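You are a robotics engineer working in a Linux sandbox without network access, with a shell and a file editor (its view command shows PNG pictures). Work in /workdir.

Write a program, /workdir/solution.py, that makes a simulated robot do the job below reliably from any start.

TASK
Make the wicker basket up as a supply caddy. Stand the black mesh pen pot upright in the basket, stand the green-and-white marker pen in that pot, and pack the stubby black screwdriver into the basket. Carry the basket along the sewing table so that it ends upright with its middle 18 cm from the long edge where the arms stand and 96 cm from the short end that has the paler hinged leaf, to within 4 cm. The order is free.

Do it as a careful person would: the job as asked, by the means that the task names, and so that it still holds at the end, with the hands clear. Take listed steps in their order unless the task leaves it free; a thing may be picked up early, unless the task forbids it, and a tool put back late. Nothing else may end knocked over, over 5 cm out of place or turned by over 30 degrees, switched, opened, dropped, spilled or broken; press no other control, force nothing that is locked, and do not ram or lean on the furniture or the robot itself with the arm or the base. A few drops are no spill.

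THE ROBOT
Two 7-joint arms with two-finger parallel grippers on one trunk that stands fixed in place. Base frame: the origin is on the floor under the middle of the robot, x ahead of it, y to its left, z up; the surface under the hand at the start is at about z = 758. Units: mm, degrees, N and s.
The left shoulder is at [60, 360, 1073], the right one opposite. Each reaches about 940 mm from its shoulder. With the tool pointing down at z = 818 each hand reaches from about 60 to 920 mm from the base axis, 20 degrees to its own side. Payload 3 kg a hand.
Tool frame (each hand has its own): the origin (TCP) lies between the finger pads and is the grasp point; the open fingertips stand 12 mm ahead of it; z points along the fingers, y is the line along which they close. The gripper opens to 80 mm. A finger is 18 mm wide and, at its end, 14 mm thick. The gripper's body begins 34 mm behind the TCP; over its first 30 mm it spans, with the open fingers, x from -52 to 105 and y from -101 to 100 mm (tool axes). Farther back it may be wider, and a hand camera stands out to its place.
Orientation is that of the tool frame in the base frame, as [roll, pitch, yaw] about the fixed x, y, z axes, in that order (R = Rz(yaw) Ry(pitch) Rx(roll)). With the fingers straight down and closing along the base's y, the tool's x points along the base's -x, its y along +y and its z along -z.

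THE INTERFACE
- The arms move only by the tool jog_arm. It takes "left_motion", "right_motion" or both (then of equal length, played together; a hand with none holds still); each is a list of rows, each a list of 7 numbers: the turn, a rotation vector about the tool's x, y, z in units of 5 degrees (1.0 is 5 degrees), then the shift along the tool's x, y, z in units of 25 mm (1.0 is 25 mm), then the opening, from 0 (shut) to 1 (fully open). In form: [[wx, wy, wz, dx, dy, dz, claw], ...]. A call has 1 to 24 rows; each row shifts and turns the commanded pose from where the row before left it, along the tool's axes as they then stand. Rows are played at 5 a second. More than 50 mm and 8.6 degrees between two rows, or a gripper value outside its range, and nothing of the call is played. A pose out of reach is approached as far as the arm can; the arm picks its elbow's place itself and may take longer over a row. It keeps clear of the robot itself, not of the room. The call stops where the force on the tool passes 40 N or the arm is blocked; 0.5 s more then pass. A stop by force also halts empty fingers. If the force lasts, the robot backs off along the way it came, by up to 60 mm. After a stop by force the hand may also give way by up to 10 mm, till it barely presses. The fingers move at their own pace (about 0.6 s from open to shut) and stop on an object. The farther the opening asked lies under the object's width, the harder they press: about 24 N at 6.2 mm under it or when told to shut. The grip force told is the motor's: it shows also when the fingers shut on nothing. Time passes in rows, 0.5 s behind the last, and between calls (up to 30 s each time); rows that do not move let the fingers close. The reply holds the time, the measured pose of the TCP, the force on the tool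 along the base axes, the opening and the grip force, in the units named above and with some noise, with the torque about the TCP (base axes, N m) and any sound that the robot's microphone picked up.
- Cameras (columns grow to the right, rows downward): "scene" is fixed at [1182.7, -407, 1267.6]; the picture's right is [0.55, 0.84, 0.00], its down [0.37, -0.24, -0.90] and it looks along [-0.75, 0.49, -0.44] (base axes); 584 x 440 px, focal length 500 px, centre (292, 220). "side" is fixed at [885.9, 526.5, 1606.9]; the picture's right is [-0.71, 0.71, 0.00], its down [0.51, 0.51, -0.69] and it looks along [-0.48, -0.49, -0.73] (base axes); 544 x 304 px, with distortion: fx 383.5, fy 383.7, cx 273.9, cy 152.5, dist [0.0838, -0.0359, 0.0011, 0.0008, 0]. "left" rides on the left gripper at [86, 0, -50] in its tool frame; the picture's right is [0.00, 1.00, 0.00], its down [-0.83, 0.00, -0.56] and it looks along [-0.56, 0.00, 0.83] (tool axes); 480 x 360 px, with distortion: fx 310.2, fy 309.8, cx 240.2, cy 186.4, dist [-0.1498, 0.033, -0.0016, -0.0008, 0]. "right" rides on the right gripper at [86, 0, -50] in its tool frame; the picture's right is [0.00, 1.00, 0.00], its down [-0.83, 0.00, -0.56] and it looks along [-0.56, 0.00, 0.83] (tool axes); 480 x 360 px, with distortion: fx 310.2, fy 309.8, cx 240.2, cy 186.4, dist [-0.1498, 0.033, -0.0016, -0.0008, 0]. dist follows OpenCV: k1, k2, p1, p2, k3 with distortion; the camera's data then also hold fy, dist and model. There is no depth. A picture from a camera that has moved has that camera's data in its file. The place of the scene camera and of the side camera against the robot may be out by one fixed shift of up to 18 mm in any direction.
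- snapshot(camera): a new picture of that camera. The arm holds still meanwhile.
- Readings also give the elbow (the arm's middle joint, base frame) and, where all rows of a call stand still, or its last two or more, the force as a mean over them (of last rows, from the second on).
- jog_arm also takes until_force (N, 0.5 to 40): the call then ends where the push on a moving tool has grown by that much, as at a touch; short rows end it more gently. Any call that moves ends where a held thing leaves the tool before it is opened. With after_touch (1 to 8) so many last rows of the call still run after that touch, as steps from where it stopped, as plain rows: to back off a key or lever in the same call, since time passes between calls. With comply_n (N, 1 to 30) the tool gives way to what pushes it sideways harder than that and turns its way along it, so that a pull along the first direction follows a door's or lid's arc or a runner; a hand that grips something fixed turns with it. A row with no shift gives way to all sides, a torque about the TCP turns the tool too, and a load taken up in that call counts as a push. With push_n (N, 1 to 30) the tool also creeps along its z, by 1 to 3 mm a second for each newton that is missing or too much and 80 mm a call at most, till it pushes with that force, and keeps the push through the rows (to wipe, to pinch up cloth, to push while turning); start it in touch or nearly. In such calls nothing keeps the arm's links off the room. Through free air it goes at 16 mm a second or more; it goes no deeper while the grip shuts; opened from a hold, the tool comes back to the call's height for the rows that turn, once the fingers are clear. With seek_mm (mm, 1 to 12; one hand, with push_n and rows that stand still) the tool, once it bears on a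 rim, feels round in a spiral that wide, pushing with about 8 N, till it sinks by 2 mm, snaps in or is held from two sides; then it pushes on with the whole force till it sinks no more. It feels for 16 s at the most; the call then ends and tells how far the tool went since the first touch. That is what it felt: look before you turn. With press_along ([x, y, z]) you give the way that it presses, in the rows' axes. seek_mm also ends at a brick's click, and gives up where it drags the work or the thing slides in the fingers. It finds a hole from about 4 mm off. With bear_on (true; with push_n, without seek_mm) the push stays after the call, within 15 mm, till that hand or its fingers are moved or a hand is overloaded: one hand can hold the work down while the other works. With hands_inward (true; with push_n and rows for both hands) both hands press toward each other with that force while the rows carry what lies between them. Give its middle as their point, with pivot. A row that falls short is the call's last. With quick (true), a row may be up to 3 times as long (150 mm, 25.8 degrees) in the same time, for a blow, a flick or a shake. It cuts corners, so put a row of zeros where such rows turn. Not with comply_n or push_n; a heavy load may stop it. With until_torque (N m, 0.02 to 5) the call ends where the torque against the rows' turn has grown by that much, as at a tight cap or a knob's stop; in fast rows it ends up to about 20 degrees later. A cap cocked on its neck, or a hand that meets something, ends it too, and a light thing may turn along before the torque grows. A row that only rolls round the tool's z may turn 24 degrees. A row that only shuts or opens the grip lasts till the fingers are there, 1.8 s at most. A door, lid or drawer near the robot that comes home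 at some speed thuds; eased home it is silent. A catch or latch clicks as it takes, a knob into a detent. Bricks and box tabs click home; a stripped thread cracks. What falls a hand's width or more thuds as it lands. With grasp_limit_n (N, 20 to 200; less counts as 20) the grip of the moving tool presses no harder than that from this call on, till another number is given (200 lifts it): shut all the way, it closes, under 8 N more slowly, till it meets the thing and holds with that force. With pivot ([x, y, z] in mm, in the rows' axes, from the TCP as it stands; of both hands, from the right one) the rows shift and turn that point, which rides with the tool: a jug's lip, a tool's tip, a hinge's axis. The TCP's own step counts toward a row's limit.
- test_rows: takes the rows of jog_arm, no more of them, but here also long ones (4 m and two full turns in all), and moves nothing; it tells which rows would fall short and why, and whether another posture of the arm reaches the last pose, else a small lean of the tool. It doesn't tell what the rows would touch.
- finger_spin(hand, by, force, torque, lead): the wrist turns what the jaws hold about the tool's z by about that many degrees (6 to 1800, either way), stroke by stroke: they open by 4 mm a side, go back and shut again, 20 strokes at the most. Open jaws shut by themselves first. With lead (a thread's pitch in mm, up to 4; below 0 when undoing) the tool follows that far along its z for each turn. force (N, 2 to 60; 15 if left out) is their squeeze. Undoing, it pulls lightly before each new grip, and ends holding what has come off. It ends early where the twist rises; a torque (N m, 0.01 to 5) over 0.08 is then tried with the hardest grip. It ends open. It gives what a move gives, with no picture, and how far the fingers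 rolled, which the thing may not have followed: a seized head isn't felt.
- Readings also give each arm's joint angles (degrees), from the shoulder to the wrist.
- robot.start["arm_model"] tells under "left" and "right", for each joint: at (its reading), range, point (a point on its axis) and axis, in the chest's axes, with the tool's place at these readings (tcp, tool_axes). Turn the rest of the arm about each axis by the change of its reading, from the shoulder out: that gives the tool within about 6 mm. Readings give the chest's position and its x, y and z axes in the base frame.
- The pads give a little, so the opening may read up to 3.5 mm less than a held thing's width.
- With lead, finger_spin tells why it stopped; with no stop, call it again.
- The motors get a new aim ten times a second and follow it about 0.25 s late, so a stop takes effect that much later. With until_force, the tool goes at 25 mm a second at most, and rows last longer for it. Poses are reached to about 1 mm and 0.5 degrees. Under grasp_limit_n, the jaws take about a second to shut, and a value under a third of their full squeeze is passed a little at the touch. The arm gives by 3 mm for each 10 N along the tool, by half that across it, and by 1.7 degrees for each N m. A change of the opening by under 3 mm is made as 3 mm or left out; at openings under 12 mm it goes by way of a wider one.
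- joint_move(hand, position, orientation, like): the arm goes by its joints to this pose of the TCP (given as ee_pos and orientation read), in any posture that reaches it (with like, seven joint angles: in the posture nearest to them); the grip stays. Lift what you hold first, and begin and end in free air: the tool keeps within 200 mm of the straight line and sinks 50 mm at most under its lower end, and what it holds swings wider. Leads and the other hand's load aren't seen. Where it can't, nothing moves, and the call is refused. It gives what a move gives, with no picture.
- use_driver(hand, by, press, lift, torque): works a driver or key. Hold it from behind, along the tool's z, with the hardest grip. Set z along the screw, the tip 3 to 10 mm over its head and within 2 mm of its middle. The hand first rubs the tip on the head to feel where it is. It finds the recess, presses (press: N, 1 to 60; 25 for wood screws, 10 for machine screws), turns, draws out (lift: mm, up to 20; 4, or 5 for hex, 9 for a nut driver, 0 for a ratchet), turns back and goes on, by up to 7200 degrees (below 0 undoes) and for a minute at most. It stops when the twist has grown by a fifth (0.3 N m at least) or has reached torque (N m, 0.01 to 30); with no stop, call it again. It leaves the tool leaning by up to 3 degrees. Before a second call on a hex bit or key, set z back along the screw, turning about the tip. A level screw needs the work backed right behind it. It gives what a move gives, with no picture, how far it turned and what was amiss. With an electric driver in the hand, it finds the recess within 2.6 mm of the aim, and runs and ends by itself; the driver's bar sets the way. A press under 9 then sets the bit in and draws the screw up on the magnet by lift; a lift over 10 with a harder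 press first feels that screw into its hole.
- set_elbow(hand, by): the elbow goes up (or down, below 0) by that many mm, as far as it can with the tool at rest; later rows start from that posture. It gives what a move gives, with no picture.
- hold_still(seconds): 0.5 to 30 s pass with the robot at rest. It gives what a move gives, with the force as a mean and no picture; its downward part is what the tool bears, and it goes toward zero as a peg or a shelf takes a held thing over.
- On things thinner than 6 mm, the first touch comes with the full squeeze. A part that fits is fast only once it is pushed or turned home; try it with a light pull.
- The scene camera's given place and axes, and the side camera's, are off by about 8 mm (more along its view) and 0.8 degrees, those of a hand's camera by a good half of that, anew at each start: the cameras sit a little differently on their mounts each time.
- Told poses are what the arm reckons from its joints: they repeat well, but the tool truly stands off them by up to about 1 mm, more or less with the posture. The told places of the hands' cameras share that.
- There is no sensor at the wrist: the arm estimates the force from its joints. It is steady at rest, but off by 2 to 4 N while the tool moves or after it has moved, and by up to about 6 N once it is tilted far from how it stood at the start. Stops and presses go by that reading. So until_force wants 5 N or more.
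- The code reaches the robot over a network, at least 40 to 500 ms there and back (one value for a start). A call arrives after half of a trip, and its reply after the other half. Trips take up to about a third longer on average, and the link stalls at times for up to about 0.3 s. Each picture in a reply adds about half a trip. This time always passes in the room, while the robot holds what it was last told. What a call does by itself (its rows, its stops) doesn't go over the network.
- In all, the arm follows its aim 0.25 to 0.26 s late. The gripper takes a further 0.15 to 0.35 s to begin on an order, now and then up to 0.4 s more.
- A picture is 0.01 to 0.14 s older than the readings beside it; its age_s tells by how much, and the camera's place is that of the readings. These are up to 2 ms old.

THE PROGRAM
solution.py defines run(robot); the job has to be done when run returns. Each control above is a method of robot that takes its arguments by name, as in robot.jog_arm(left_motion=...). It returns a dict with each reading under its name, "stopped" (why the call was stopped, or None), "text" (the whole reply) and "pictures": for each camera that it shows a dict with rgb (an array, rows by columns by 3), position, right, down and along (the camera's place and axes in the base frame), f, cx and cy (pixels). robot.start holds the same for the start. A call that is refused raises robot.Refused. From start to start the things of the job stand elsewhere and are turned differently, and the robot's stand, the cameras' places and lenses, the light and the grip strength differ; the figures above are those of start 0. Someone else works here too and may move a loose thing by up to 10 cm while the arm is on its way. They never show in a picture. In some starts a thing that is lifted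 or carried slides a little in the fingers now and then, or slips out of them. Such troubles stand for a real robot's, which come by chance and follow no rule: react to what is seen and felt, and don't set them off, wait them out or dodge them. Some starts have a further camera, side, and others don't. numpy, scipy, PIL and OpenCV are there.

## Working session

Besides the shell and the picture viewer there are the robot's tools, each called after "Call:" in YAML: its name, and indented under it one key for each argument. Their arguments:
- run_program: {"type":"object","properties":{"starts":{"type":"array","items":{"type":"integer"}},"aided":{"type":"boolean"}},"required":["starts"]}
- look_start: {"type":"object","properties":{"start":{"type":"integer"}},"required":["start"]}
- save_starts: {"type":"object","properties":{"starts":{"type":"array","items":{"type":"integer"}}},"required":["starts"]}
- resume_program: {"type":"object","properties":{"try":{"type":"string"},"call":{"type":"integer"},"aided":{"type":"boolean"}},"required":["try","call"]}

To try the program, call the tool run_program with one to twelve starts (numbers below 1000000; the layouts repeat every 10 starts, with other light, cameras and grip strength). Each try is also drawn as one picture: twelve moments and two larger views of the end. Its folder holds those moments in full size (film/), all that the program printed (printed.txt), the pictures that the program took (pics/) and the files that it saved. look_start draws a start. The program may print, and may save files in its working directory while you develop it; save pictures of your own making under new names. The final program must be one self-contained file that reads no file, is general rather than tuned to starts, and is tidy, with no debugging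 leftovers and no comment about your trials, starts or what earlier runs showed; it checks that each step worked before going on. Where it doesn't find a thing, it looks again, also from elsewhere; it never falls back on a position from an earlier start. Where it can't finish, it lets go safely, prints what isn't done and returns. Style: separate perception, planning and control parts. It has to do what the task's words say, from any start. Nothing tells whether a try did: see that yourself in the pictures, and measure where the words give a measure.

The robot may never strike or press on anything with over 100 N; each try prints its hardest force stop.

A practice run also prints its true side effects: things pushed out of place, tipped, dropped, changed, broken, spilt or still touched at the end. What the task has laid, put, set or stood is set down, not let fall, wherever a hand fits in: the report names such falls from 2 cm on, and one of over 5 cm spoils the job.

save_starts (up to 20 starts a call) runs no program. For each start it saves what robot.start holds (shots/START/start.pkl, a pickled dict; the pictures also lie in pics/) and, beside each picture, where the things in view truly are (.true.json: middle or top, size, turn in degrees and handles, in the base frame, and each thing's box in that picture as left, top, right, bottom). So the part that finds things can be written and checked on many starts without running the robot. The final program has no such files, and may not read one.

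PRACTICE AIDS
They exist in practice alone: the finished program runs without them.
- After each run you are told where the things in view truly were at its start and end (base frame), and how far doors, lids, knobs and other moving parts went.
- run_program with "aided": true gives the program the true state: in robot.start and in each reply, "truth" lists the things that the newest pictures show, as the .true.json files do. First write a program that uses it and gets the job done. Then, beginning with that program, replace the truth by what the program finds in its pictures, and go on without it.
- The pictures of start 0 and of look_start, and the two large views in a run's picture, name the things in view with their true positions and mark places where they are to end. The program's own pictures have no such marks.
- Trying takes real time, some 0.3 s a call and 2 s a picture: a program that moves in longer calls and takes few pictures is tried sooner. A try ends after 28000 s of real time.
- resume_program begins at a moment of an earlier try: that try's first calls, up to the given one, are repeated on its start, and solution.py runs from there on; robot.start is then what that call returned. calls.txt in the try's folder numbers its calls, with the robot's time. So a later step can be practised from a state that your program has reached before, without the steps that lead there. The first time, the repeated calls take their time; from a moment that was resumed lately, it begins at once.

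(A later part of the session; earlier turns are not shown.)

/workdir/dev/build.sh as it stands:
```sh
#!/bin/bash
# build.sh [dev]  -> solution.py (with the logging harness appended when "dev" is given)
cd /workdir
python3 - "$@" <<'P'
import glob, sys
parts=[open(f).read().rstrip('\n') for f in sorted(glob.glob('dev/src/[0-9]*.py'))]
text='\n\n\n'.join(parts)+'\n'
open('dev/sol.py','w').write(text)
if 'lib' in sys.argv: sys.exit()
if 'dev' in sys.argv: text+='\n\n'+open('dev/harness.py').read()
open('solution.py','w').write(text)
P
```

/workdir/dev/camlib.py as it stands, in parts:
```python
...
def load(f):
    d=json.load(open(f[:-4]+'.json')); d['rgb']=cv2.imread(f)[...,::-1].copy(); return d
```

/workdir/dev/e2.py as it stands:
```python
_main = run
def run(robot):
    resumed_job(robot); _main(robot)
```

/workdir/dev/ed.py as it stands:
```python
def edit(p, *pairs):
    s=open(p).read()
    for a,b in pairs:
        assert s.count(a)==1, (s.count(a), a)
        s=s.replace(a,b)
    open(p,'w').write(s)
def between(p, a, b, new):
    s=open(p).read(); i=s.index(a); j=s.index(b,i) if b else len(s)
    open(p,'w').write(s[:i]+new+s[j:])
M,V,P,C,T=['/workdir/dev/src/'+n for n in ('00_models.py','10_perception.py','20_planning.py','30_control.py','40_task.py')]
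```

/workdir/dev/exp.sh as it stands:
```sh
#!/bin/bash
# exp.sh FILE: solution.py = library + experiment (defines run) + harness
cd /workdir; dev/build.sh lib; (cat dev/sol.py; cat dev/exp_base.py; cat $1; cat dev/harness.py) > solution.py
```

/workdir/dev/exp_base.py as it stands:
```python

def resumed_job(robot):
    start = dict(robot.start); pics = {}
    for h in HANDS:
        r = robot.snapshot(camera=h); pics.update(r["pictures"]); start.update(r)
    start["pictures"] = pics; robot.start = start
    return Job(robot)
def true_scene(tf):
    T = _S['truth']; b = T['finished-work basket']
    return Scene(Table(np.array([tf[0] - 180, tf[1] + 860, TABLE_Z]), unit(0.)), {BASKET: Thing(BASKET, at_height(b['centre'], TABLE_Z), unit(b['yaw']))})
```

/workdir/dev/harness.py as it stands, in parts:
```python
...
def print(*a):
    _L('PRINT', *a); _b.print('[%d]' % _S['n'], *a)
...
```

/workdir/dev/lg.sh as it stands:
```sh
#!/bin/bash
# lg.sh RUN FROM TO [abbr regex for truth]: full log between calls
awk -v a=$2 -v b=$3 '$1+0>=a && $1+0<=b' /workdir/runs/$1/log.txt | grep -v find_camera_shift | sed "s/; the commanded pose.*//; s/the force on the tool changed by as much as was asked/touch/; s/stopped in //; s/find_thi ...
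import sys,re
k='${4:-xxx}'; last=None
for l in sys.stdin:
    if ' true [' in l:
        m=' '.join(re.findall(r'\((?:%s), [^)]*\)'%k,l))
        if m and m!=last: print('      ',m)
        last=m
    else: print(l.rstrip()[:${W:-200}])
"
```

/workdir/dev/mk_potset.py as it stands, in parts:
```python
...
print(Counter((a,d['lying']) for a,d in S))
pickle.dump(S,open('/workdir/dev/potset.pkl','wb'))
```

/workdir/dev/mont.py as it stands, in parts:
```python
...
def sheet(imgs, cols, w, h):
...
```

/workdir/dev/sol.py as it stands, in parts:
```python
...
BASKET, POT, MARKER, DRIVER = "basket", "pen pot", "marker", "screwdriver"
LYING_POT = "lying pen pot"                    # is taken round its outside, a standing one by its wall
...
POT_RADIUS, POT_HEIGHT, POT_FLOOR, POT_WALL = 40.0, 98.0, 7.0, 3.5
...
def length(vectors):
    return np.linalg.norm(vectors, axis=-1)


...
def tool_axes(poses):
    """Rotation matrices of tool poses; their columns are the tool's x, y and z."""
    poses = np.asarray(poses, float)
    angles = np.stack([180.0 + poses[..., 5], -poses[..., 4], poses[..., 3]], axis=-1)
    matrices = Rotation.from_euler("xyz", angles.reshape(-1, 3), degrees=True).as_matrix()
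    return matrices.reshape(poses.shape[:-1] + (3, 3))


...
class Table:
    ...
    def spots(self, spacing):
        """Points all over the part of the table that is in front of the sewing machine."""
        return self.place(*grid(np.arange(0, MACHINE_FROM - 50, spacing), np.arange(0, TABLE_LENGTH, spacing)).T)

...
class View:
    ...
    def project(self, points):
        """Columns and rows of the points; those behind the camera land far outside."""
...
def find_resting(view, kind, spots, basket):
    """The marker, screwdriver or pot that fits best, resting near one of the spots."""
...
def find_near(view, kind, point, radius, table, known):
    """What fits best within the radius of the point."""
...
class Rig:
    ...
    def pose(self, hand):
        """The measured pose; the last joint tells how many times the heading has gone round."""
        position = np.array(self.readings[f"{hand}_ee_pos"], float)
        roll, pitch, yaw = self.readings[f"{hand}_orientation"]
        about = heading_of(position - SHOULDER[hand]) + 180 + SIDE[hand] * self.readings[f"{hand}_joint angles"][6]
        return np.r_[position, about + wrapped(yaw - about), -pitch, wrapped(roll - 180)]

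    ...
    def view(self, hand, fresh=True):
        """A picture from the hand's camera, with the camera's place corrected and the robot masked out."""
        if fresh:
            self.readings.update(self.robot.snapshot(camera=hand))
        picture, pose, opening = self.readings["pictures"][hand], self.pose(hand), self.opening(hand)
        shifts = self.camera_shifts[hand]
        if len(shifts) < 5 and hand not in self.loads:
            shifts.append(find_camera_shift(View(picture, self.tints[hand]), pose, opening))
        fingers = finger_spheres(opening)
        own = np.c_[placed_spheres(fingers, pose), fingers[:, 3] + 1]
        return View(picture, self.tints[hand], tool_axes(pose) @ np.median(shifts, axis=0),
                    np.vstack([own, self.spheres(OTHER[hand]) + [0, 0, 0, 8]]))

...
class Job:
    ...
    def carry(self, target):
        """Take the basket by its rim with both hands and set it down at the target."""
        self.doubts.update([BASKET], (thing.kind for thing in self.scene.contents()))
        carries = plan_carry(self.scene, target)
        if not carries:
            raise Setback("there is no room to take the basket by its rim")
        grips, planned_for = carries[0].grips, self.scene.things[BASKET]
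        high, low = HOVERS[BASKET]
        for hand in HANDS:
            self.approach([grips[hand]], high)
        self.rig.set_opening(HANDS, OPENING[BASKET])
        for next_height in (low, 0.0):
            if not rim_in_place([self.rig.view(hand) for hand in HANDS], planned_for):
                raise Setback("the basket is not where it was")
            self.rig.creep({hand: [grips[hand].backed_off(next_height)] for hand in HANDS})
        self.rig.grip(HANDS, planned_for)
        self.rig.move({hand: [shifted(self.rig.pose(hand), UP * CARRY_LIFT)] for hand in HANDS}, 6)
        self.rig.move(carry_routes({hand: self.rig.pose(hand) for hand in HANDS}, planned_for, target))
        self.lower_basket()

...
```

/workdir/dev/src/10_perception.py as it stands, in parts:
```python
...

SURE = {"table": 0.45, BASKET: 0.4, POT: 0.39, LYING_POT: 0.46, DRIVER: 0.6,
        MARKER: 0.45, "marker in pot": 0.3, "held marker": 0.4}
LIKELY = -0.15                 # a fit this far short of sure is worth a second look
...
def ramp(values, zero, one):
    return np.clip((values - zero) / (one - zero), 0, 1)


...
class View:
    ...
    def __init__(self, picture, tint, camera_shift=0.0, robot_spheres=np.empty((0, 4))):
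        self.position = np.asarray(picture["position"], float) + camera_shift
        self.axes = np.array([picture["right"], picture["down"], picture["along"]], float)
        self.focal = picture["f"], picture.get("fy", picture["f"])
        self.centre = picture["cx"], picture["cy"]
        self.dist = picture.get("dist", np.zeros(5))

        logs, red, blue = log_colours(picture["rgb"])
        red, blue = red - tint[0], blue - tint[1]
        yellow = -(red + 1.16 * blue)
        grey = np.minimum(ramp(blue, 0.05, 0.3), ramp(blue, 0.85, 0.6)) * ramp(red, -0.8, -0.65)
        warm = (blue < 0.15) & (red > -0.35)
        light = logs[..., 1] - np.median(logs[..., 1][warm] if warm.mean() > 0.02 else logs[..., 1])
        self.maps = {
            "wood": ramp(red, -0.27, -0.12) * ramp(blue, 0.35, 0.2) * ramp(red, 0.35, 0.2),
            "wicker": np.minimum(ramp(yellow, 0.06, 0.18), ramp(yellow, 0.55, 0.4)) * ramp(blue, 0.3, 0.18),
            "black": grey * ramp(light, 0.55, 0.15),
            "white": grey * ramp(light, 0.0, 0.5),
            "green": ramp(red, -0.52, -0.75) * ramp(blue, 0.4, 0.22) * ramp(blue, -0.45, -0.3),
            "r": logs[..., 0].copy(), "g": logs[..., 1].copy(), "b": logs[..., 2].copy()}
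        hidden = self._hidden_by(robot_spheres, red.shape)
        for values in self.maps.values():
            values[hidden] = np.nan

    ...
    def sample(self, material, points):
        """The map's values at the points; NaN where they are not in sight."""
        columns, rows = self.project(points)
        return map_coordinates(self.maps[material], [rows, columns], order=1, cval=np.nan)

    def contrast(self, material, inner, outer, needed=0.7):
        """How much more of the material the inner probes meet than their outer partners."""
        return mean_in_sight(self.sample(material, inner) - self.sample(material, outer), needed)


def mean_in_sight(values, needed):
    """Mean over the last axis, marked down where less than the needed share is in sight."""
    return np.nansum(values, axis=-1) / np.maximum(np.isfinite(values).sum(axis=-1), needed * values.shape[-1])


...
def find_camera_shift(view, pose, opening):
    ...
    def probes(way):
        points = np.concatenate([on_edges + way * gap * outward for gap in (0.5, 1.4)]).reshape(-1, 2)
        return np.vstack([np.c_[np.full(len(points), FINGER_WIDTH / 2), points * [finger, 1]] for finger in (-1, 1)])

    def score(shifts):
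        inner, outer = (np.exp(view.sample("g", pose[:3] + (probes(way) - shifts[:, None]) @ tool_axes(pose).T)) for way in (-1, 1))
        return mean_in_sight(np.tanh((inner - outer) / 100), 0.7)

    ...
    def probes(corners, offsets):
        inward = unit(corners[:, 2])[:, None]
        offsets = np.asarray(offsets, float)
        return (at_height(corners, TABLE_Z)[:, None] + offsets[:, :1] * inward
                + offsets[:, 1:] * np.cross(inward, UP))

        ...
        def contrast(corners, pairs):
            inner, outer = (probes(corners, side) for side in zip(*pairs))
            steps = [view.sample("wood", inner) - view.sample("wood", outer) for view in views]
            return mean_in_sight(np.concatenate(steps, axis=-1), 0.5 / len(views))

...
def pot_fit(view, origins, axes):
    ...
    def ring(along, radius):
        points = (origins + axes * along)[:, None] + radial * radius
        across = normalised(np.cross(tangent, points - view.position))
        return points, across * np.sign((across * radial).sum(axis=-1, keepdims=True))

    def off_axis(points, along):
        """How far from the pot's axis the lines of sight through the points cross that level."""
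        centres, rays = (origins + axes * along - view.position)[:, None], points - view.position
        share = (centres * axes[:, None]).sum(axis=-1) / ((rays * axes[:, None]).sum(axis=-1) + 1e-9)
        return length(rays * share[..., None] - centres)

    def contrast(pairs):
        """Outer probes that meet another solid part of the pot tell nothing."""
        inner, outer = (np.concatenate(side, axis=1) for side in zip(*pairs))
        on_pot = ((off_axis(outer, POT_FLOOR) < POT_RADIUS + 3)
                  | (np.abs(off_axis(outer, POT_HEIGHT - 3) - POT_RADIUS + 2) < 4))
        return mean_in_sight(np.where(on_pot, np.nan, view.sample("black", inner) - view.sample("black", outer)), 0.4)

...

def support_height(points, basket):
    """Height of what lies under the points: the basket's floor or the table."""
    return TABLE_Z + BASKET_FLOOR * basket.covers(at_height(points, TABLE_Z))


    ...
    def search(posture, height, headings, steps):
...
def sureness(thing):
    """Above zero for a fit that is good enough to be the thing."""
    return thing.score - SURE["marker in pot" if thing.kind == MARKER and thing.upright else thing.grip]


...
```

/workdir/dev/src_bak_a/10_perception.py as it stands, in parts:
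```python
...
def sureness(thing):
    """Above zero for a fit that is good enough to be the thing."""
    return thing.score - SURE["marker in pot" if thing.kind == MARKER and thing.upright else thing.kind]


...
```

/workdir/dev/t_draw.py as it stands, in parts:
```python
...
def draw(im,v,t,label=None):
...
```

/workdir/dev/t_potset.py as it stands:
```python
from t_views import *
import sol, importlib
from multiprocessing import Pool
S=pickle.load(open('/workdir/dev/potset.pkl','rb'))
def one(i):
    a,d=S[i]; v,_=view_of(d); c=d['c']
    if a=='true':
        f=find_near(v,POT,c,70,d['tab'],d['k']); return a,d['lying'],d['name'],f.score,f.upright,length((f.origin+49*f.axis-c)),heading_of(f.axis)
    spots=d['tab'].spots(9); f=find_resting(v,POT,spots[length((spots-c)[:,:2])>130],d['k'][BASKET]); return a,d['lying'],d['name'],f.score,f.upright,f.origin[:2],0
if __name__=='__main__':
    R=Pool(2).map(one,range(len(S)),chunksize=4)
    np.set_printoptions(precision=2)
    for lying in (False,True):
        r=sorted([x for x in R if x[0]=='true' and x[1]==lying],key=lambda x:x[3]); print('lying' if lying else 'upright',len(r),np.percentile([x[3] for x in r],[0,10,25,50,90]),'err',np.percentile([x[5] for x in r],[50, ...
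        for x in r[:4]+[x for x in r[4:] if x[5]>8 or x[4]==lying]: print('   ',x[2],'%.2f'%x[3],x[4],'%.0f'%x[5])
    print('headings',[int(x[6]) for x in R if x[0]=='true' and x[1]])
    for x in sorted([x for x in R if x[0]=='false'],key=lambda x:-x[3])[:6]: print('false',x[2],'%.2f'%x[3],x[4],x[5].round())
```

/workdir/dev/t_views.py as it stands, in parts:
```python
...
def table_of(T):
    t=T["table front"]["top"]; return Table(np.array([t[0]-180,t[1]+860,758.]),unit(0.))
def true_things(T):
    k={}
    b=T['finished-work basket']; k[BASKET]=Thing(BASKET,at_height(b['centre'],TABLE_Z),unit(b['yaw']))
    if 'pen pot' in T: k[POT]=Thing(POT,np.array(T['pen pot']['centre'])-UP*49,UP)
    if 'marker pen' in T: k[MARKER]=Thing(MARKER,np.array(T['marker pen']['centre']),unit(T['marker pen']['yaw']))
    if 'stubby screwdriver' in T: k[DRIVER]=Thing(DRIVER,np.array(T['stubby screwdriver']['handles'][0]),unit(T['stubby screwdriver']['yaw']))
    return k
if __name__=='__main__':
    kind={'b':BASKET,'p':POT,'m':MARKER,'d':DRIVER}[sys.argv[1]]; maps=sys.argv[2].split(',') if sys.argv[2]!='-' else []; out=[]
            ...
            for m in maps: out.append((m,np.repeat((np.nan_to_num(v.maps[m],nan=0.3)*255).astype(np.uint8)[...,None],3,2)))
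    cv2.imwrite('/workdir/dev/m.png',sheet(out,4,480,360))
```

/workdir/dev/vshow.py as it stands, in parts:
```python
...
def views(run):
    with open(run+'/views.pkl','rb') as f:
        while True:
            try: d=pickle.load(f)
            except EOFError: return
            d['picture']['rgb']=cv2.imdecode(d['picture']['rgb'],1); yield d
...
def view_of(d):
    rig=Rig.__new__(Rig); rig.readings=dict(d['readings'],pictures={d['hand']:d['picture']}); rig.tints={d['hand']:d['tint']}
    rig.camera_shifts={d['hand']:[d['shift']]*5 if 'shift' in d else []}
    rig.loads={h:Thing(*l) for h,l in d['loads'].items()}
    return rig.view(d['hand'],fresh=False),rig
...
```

```bash
cd /workdir/dev; export OMP_NUM_THREADS=1 OPENBLAS_NUM_THREADS=1; cp src/10_perception.py /tmp/V0.py; python3 - <<'E'
from ed import *
edit(V,('''            "white": grey''','''            "mesh": ramp(blue, 0.0, 0.55) * ramp(blue, 0.85, 0.6) * ramp(red, -0.8, -0.65) * ramp(light, 0.55, 0.15),
            "white": grey'''),
(''',
            "r": logs[..., 0].copy(), "g": logs[..., 1].copy(), "b": logs[..., 2].copy()}''',''',
            "brightness": np.exp(logs[..., 1])}'''),
('''np.exp(view.sample("g", pose[:3] + (probes(way) - shifts[:, None]) @ tool_axes(pose).T))''','''view.sample("brightness", pose[:3] + (probes(way) - shifts[:, None]) @ tool_axes(pose).T)'''))
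between(V,"    def contrast(pairs):","def support_height",'''    def steps(inner, outer):
        """Outer probes that meet another solid part of the pot tell nothing."""
        on_pot = ((off_axis(outer, POT_FLOOR) < POT_RADIUS + 3)
                  | (np.abs(off_axis(outer, POT_HEIGHT - 3) - POT_RADIUS + 2) < 4))
        return np.where(on_pot, np.nan, np.tanh(2.5 * (view.sample("mesh", inner) - view.sample("mesh", outer))))

    rim, across = ring(POT_HEIGHT - 2, POT_RADIUS - 1.5)
    ridge = mean_in_sight(np.fmin(*(steps(rim, rim + across * gap) for gap in (-6, 6))), 0.4)
    base, across = ring(POT_FLOOR, POT_RADIUS)
    disc = mean_in_sight(np.hstack([steps(base - across * inner, base + across * outer)
                                    for inner, outer in ((3, 5), (6, 10), (14, 17))]), 0.4)
    return (np.minimum(ridge, disc) + ridge + disc) / 3


''')
E
./build.sh lib; python3 t_potset.py
```

```text
upright 72 [0.49 0.53 0.62 0.69 0.83] err [ 2.06  3.54 12.  ]
    11/13 v24 undisturbed 0.49 True 1
    10/0 v11 look_at 0.50 True 2
    11/14 v28 undisturbed 0.50 True 2
    11/14 v40 undisturbed 0.52 True 2
    10/3 v5 look_at 0.53 True 11
    10/6 v23 undisturbed 0.56 True 12
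lying 26 [0.39 0.39 0.46 0.59 0.79] err [2.84 4.72 7.44]
    15/16 v9 surveys 0.39 False 2
    14/16 v3 surveys 0.39 False 4
    14/16 v9 surveys 0.39 False 3
    15/16 v3 surveys 0.39 False 4
headings [69, -111, 69, 67, 68, 66, 68, 68, 67, 66, 69, 68, 67, 68, 67, 68, 5, 5, 5, 5, 3, 4, 5, 5, 4, 5]
false 11/12 v4 surveys 0.50 False [ 794. -330.]
false 15/16 v25 surveys 0.48 False [ 794. -608.]
false 10/6 v29 surveys 0.47 False [ 792. -291.]
false 15/16 v29 surveys 0.44 False [754.  22.]
false 11/11 v22 undisturbed 0.44 True [ 830. -428.]
false 15/16 v55 look_at 0.41 False [ 646. -142.]
```

```bash
cd /workdir/dev; export OMP_NUM_THREADS=1 OPENBLAS_NUM_THREADS=1; cat > t_pc.py <<'E'
from t_views import *
import sol
S=pickle.load(open('/workdir/dev/potset.pkl','rb')); out=[]
src=open('/workdir/dev/sol.py').read().replace("    return (np.minimum(ridge, disc) + ridge + disc) / 3","    global PARTS; PARTS=(ridge,disc)\n    return (np.minimum(ridge, disc) + ridge + disc) / 3")
G={'__name__':'sol'}; exec(src,G)
for a,d in S:
    if (a,' '.join(d['name'].split()[:2])) in [tuple(x.split(':')) for x in sys.argv[1:]]:
        v,_=view_of(d); c=d['c']; spots=d['tab'].spots(9)
        f=find_near(v,POT,c,70,d['tab'],d['k']) if a=='true' else find_resting(v,POT,spots[length((spots-c)[:,:2])>130],d['k'][BASKET])
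        G['pot_fit'](v,f.origin[None],f.axis[None]); print(a,d['name'],'%.2f'%f.score,'ridge %.2f disc %.2f'%tuple(x[0] for x in G['PARTS']))
        im=d['picture']['rgb'].copy(); draw(im,v,f); col,row=v.project(f.origin+49*f.axis); col=int(np.clip(col,100,380)); row=int(np.clip(row,75,285)); sl=(slice(row-75,row+75),slice(col-100,col+100))
        out.append((d['name'],cv2.resize(im[sl][...,::-1],(400,300))))
        out.append(('',cv2.resize(np.repeat((np.nan_to_num(v.maps['mesh'],nan=0.3)*255).astype(np.uint8)[...,None],3,2)[sl],(400,300))))
cv2.imwrite('/workdir/dev/m.png',sheet(out,4,400,300))
E
python3 t_pc.py "false:11/12 v4" "false:15/16 v25" "false:15/16 v29" "false:11/11 v22" "true:15/16 v9" "true:10/3 v5" "false:15/16 v55" "true:11/13 v24"
```

```text
true 10/3 v5 look_at 0.53 ridge 0.44 disc 0.71
false 11/11 v22 undisturbed 0.44 ridge 0.57 disc 0.37
false 11/12 v4 surveys 0.50 ridge 0.84 disc 0.33
true 11/13 v24 undisturbed 0.49 ridge 0.38 disc 0.70
true 15/16 v9 surveys 0.39 ridge 0.26 disc 0.64
false 15/16 v25 surveys 0.48 ridge 0.65 disc 0.40
false 15/16 v29 surveys 0.44 ridge 0.51 disc 0.40
false 15/16 v55 look_at 0.41 ridge 0.42 disc 0.40
```

View /workdir/dev/m.png

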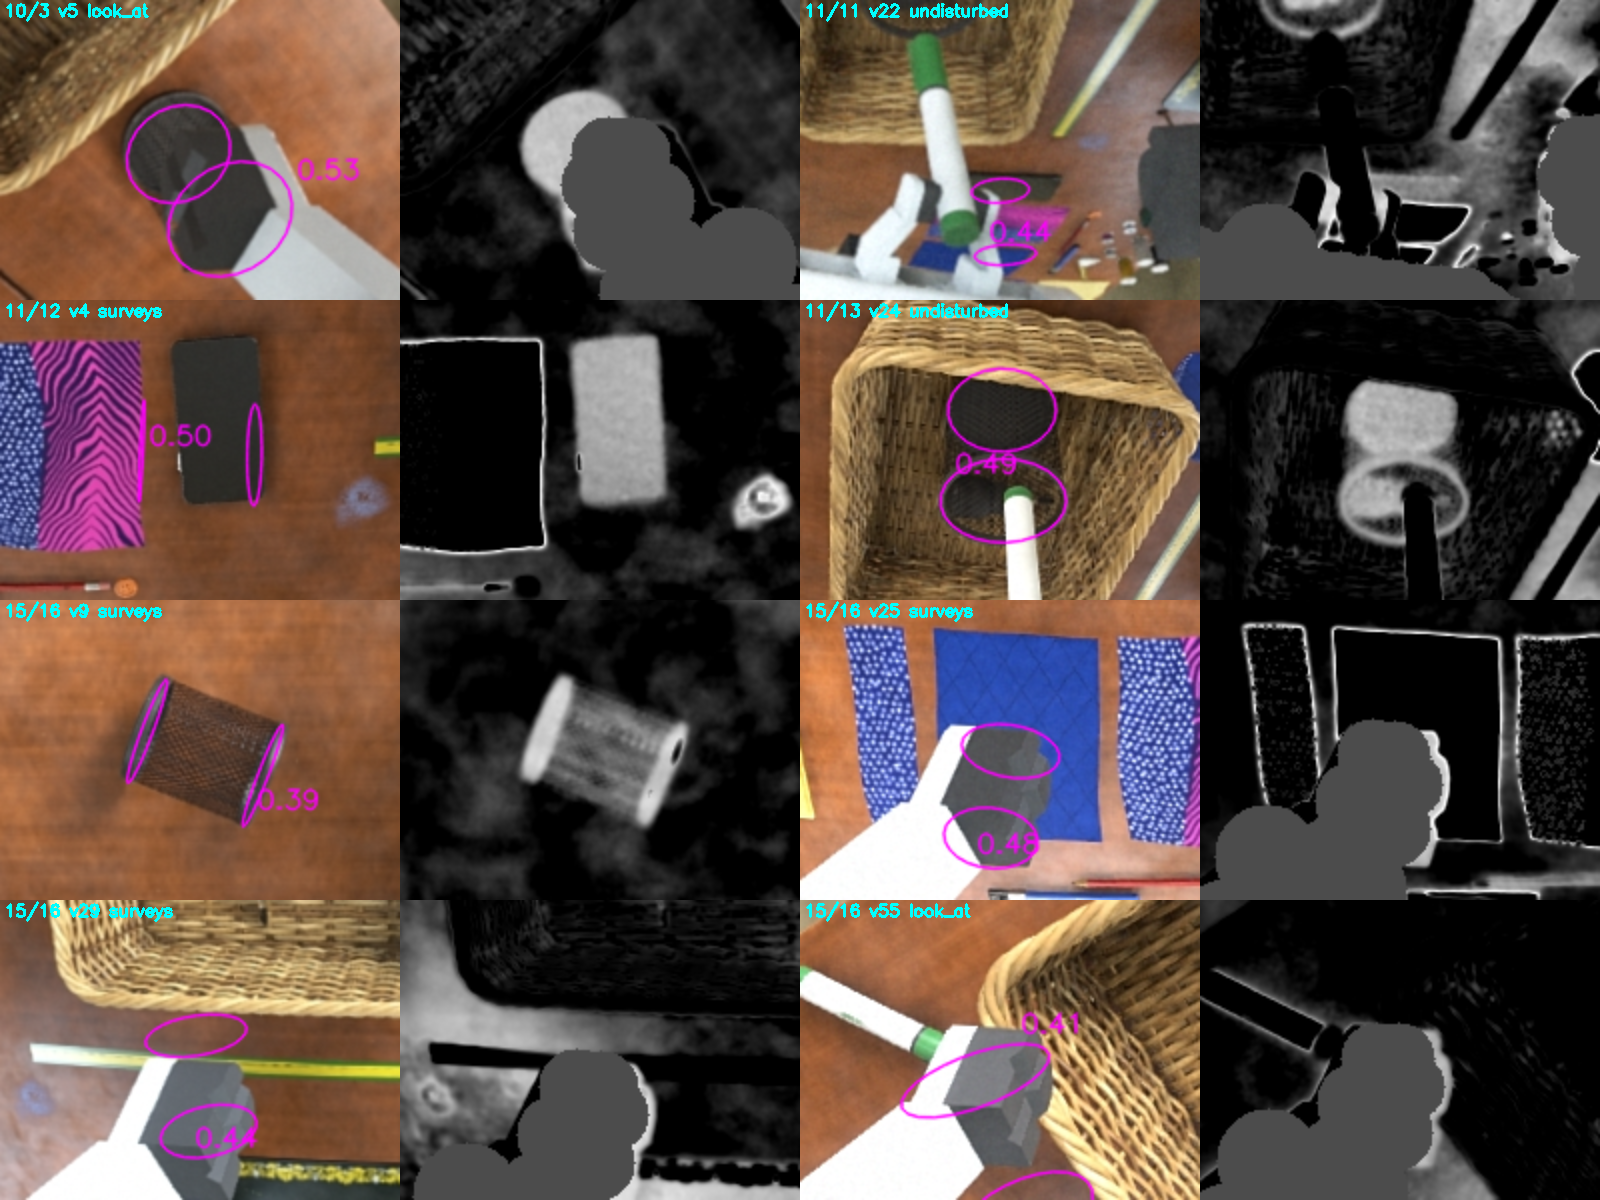

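```bash
cd /workdir/dev; export OMP_NUM_THREADS=1 OPENBLAS_NUM_THREADS=1; python3 - <<'E'
from ed import *
edit(V,('''        grey = np.minimum(ramp(blue, 0.05, 0.3), ramp(blue, 0.85, 0.6)) * ramp(red, -0.8, -0.65)
''','''        colourless = ramp(cv2.dilate(blue, np.ones((5, 5))), 0.9, 0.65) * ramp(red, -0.8, -0.65)     # nor the edge of blue cloth
        grey = colourless * ramp(blue, 0.05, 0.3)
'''),
('ramp(blue, 0.0, 0.55) * ramp(blue, 0.85, 0.6) * ramp(red, -0.8, -0.65) * ramp(light, 0.55, 0.15)','colourless * ramp(blue, 0.0, 0.55) * ramp(light, 0.55, 0.15)'))
edit(C,("fingers[:, 3] + 1]","fingers[:, 3] + 2.5]"))
E
./build.sh lib; python3 t_potset.py
sed -i 's|return (np.minimum(ridge, disc) + ridge + disc) / 3|return 0.6 * np.minimum(ridge + 0.2, disc) + 0.2 * (ridge + disc)|' src/10_perception.py; ./build.sh lib; python3 t_potset.py
```

```text
upright 72 [0.37 0.53 0.62 0.69 0.83] err [ 2.06  3.54 12.  ]
    10/3 v5 look_at 0.37 True 7
    11/13 v24 undisturbed 0.49 True 1
    11/14 v28 undisturbed 0.50 True 2
    11/14 v40 undisturbed 0.52 True 2
    10/6 v23 undisturbed 0.56 True 12
lying 26 [0.39 0.39 0.46 0.59 0.79] err [2.84 4.72 7.44]
    15/16 v9 surveys 0.39 False 2
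    14/16 v3 surveys 0.39 False 4
    14/16 v9 surveys 0.39 False 3
    15/16 v3 surveys 0.39 False 4
headings [69, -111, 67, 67, 68, 66, 68, 68, 67, 66, 69, 68, 67, 68, 67, 68, 5, 5, 5, 5, 3, 4, 5, 5, 4, 5]
false 11/14 v34 undisturbed 0.38 False [873. -22.]
false 11/17 v10 undisturbed 0.36 False [ 820. -130.]
false 11/17 v9 undisturbed 0.34 False [ 820. -130.]
false 11/15 v12 pick_up 0.33 False [714. 232.]
false 11/14 v40 undisturbed 0.33 False [870. -28.]
false 10/3 v28 check_hold 0.32 True [ 812. -362.]
upright 72 [0.38 0.61 0.65 0.74 0.87] err [ 2.09  3.79 10.5 ]
    10/3 v5 look_at 0.38 True 7
    11/14 v28 undisturbed 0.56 True 2
    11/13 v24 undisturbed 0.57 True 2
    11/14 v34 undisturbed 0.58 True 2
    10/6 v23 undisturbed 0.64 True 10
lying 26 [0.45 0.46 0.48 0.62 0.82] err [2.59 4.63 6.84]
    14/16 v1 get_bearings 0.45 False 2
    15/16 v1 get_bearings 0.45 False 2
    15/16 v9 surveys 0.46 False 0
    14/16 v3 surveys 0.46 False 2
headings [68, -111, 69, 68, 68, 66, 68, 68, 67, 66, 69, 70, 67, 68, 68, 68, 5, 5, 4, 5, 3, 4, 5, 5, 4, 5]
false 11/14 v34 undisturbed 0.43 False [873. -23.]
false 11/14 v40 undisturbed 0.42 False [874. -24.]
false 11/14 v36 undisturbed 0.39 False [ 738. -320.]
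false 10/3 v28 check_hold 0.39 True [ 812. -362.]
false 11/15 v6 pick_up 0.38 True [ 855. -353.]
false 11/17 v18 pick_up 0.38 False [ 728. -318.]
```

```bash
cd /workdir/dev; export OMP_NUM_THREADS=1 OPENBLAS_NUM_THREADS=1; python3 - <<'E'
from ed import *
edit(V,("POT: 0.39, LYING_POT: 0.46, DRIVER: 0.6,\n        MARKER","POT: 0.48, DRIVER: 0.6, MARKER"),('thing.upright else thing.grip]','thing.upright else thing.kind]'))
edit(T,("there is no room to take the basket by its rim","something is in the way of the basket or of the hands at its rim"))
E
./build.sh lib; cat > t_reg.py <<'E'
from t_views import *
import re
from multiprocessing import Pool
def one(run):
    old={}
    for l in open(run+'/log.txt'):
        m=re.search(r'find_thing v(\d+) (screwdriver|marker) score ([\d.]+) at \[([^\]]*)\] hd (\S+) el (\S+)',l)
        if m and float(m[3])>0.3: old[int(m[1]),m[2]]=(float(m[3]),np.array(m[4].split(),float),float(m[6]))
    R=[]
    for d in views(run):
        for kind in (DRIVER,MARKER):
            if (d['id'],kind) in old and 'table front' in d['truth'] and 'finished-work basket' in d['truth']:
                s,o,el=old[d['id'],kind]; k=true_things(d['truth']); v,_=view_of(d)
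                if kind not in k or length((o-k[kind].origin)[:2])>20: continue
                f=find_near(v,kind,o,40,table_of(d['truth']),k); R.append((kind+('^' if abs(el)>30 else ''),run[-2:],d['id'],d['caller'],s,round(f.score,2),round(length(f.origin-o))))
    return R
if __name__=='__main__':
    R=sum(Pool(2).map(one,sorted(glob.glob('/workdir/runs/'+sys.argv[1]))),[])
    np.set_printoptions(precision=2)
    for kind in sorted({r[0] for r in R}):
        r=sorted([x for x in R if x[0]==kind],key=lambda x:x[5]); print(kind,len(r),'old',np.percentile([x[4] for x in r],[0,10,50]),'new',np.percentile([x[5] for x in r],[0,10,50]))
        for x in r[:5]: print('  ',x[1:])
E
python3 t_reg.py '011*'; ./exp.sh dev/e2.py
```

```text
marker 52 old [0.69 0.97 1.  ] new [0.67 0.97 1.  ]
   ('10', 2, 'get_bearings', 0.69, 0.67, 4)
   ('19', 2, 'get_bearings', 0.87, 0.87, 1)
   ('16', 2, 'get_bearings', 0.9, 0.9, 0)
   ('13', 2, 'get_bearings', 0.92, 0.92, 2)
   ('13', 4, 'surveys', 0.94, 0.93, 2)
marker^ 19 old [0.63 0.66 0.84] new [0.68 0.71 0.9 ]
   ('17', 31, 'look_at', 0.63, 0.68, 1)
   ('13', 31, 'look_at', 0.65, 0.69, 1)
   ('17', 25, 'look_at', 0.66, 0.71, 1)
   ('11', 35, 'look_at', 0.7, 0.74, 0)
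   ('19', 40, 'look_at', 0.74, 0.81, 2)
screwdriver 67 old [0.33 0.63 0.86] new [0.33 0.61 0.86]
   ('15', 47, 'look_at', 0.33, 0.33, 0)
   ('10', 2, 'get_bearings', 0.44, 0.44, 0)
   ('11', 2, 'get_bearings', 0.45, 0.45, 0)
   ('15', 2, 'get_bearings', 0.45, 0.45, 0)
   ('14', 4, 'surveys', 0.7, 0.55, 8)
```

Call:
resume_program:
  try: "015_start16"
  call: 141
  aided: true

```text
start 16: the program ran to its end; ended at 477 s after 67 calls; force stops 0; side effects: pen pot was dropped, not set down; pen pot was let fall 11 cm into its place; picture: runs/016_start16/film.png
truly, at the start (base frame, mm): pen pot middle [540.0, 419.0, 807.0], turned -180.0 degrees; basket top [610.0, 100.0, 766.0], turned -90.0 degrees; marker pen middle [509.0, -167.0, 767.0], turned 36.0 degrees; stubby screwdriver middle [627.0, -431.0, 774.0], turned 105.0 degrees; finished-work basket middle [610.0, 100.0, 808.0], turned -90.0 degrees; table front top [610.0, -60.0, 758.0], turned -90.0 degrees
truly, at the end (base frame, mm): pen pot middle [610.0, -92.0, 815.0], turned -134.0 degrees; basket top [607.0, -155.0, 766.0], turned -89.0 degrees; marker pen middle [616.0, -75.0, 836.0], turned -119.0 degrees; stubby screwdriver middle [626.0, -177.0, 780.0], turned 8.0 degrees; finished-work basket middle [607.0, -155.0, 808.0], turned -89.0 degrees; table front top [610.0, -60.0, 758.0], turned -90.0 degrees
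truly, parts that move: foot pressure screw turns from -180 (shut) to 180 (open) degrees: 0 at the start, 0 to 0 on the way, 0 at the end; winder spindle turns from 0 (shut) to 360 (open) degrees: 0 at the start, 0 to 0 on the way, 0 at the end; needle bar slides from -3 (shut) to 29 (open) mm: 7.7 at the start, 7.7 to 7.7 on the way, 7.7 at the end; stitch length lever turns from 30 (shut) to -28 (open) degrees: 22 at the start, 22 to 22 on the way, 22 at the end; thread tension dial turns from -120 (shut) to 120 (open) degrees: 0 at the start, 0 to 0 on the way, 0 at the end; hand crank turns from 0 (shut) to 360 (open) degrees: -0 at the start, -0 to -0 on the way, -0 at the end; hand wheel turns from 0 (shut) to 360 (open) degrees: -0 at the start, -0 to -0 on the way, -0 at the end; bobbin winder lever turns from 0 (shut) to 50 (open) degrees: 0 at the start, 0 to 0 on the way, 0 at the end
[67] Done: the caddy is made up and stands at its place.
```

```bash
cd /workdir; sed -n '70,76p;136,146p' runs/015_start16/calls.txt | cut -c1-150; W=150 dev/lg.sh 016_start16 0 30 pen | grep -v 'screwdriver score\|marker score' | head -50; cat runs/016_start16/printed.txt | head; ls runs/016_start16
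```

```text
70 154.7 s jog_arm
71 156.8 s jog_arm
72 158.4 s jog_arm
73 159.9 s jog_arm
74 160.3 s snapshot
75 160.9 s snapshot
76 165.8 s jog_arm
136 303.2 s jog_arm
137 305.3 s jog_arm
138 307.0 s jog_arm
139 307.7 s test_rows
140 310.6 s jog_arm
141 312.3 s jog_arm
142 312.8 s test_rows
143 316.3 s jog_arm
144 316.6 s snapshot
145 317.6 s test_rows
146 320.5 s jog_arm
 3 320.2 jog left 14 [616.3, 559.8, 1167.5] [-179.9, -25.1, -179.9] F [0.4, 0.5, 0.7] o 79.9 q7 -24.0
 3 320.2 jog right 14 [615.9, -400.4, 1168.3] [179.8, -25.0, -179.9] F [1.4, 1.7, -0.5] o 79.9 q7 -1.1
       (pen, [614. 163. 815.], -135.0, 0)
 5 320.2 find_table (([424.5, 801. , 758. ]), (0.6375000000000001), goal, ([ 615.2, -156.9, 758. ]), [610.0, -60.0, 758.0]) 0.3s
 5 320.2 v1 pen pot score 0.81 at [613.1 165.6 815. ] hd 0 el 90 ERR [-0.9 2.6 0. ] 0 (tilt 0) 0.2s
 5 320.2 v2 pen pot score 0.70 at [602.5 175. 815. ] hd 0 el 90 ERR [-11.5 12. 0. ] 0 (tilt 0) 0.1s
 5 320.2 v3 pen pot score 0.29 at [611.4 139.7 806. ] hd -80 el 0 ERR [ -2.6 -23.3 -9. ] 0 (tilt 0) 0.6s
 5 320.2 v4 pen pot score 0.48 at [ 926.4 -634.8 798. ] hd -4 el 0 ERR [ 312.4 -797.8 -17. ] 0 (tilt 0) 1.0s
 5 320.2 >> review
 5 320.2 >> locate basket
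 5 320.2 >> look_at [609.3 101.3 758. ]
 7 335.6 jog left 15 [644.2, 121.2, 1095.6] [-180.0, -26.2, -150.1] F [-0.9, 3.4, -0.1] o 79.9 q7 41.2
 8 335.6 v5 basket score 0.90 at [608.5 100.5 758. ] hd 90 el 0 ERR [-1.5 0.5] 0 (tilt 0) 0.2s
 8 335.6 >> pick_up marker
 8 335.6 >> watch right
 10 341.0 jog right 15 [565.2, -144.0, 1111.1] [-180.0, 10.0, -100.0] F [1.2, -0.8, -2.0] o 79.9 q7 -65.3
 10 341.0 >> rest right
 11 345.0 jog right 15 [399.8, -559.9, 1101.5] [-180.0, -0.2, 179.6] F [0.3, 1.0, -0.8] o 79.9 q7 -32.6
 13 351.1 jog left 24 [490.7, -163.9, 915.6] [-179.9, -36.4, 49.5] F [0.9, -0.2, 0.6] o 79.9 q7 -53.5
 14 352.6 jog left 3 [476.7, -188.5, 900.1] [-179.6, -37.2, 35.4] F [-1.2, 1.4, 0.7] o 79.9 q7 -58.8
 15 354.1 jog left 1 [476.7, -188.5, 900.2] [-179.6, -37.2, 35.4] F [-1.3, 1.4, 1.0] o 47.8 q7 -58.8
 17 359.3 jog left 16 uf [473.3, -190.2, 825.5] [179.7, -36.7, 36.3] F [0.5, 0.7, 1.3] o 47.8 q7 -53.9
 19 363.4 jog left 11 uf [473.9, -193.1, 775.3] [179.7, -37.2, 35.8] F [-1.6, 2.0, 0.8] o 47.8 q7 -51.7
 20 365.4 jog left 1 [473.9, -193.1, 775.3] [179.7, -37.2, 35.8] F [-1.7, 1.9, 0.8] o 16.2 q7 -51.7
 21 367.5 jog left 6 uf [474.3, -193.6, 800.8] [-179.6, -37.1, 35.4] F [-0.9, -0.4, -1.7] o 16.2 q7 -53.5
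 22 369.4 jog left 5 [473.2, -193.7, 900.6] [-179.6, -37.0, 35.4] F [-0.8, 2.0, -1.2] o 16.2 q7 -58.7
 22 369.4 >> put_in left
 22 369.4 >> watch right
 22 369.4 >> rest left
 23 375.2 jog left 24 [421.1, 333.7, 1035.7] [-179.4, -10.6, 136.4] F [-0.8, 0.4, -0.5] o 16.2 q7 -27.6
 24 378.3 jog left 11 [398.5, 562.5, 1094.0] [-179.7, 0.1, 179.8] F [-0.1, 1.2, -0.5] o 16.2 q7 -16.8
 26 382.7 jog right 15 [564.1, -144.2, 1111.5] [179.9, 10.0, -99.7] F [-0.7, -2.6, -0.1] o 79.9 q7 -65.6
 28 389.3 jog left 21 [623.4, 181.6, 1011.7] [-180.0, 44.6, -119.7] F [-1.6, -1.0, -1.6] o 16.2 q7 118.3
 29 389.3 v8 basket score 0.64 at [609.8 112.3 758. ] hd 90 el 0 ERR [-0.2 12.3] -0 (tilt 0) 0.2s
 29 389.3 v8 pen pot score 0.71 at [609.3 166.9 815. ] hd 0 el 90 ERR [-4.7 3.9 0. ] 0 (tilt 0) 0.2s
 30 393.0 jog left 7 uf [618.3, 177.7, 981.4] [-179.8, 45.0, -119.7] F [-0.7, -1.0, -1.1] o 16.2 q7 118.8
[67] Done: the caddy is made up and stands at its place.
calls.txt
film
film.png
log.txt
pics
printed.txt
solution.py
views.pkl
```

View /workdir/runs/016_start16/film.png

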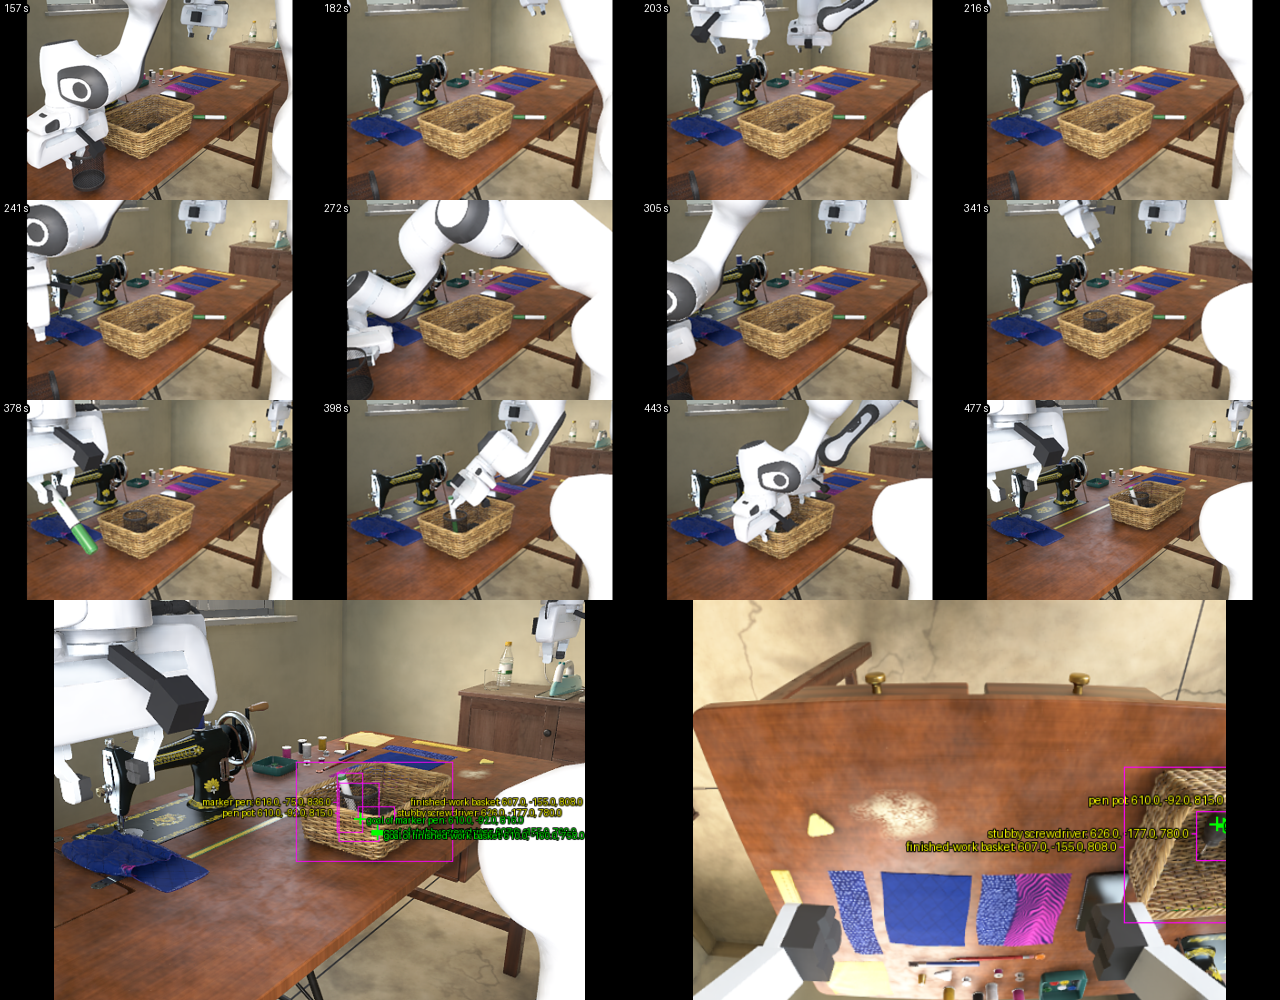

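```bash
cd /workdir; dev/build.sh dev
```

```text
(no output)
```

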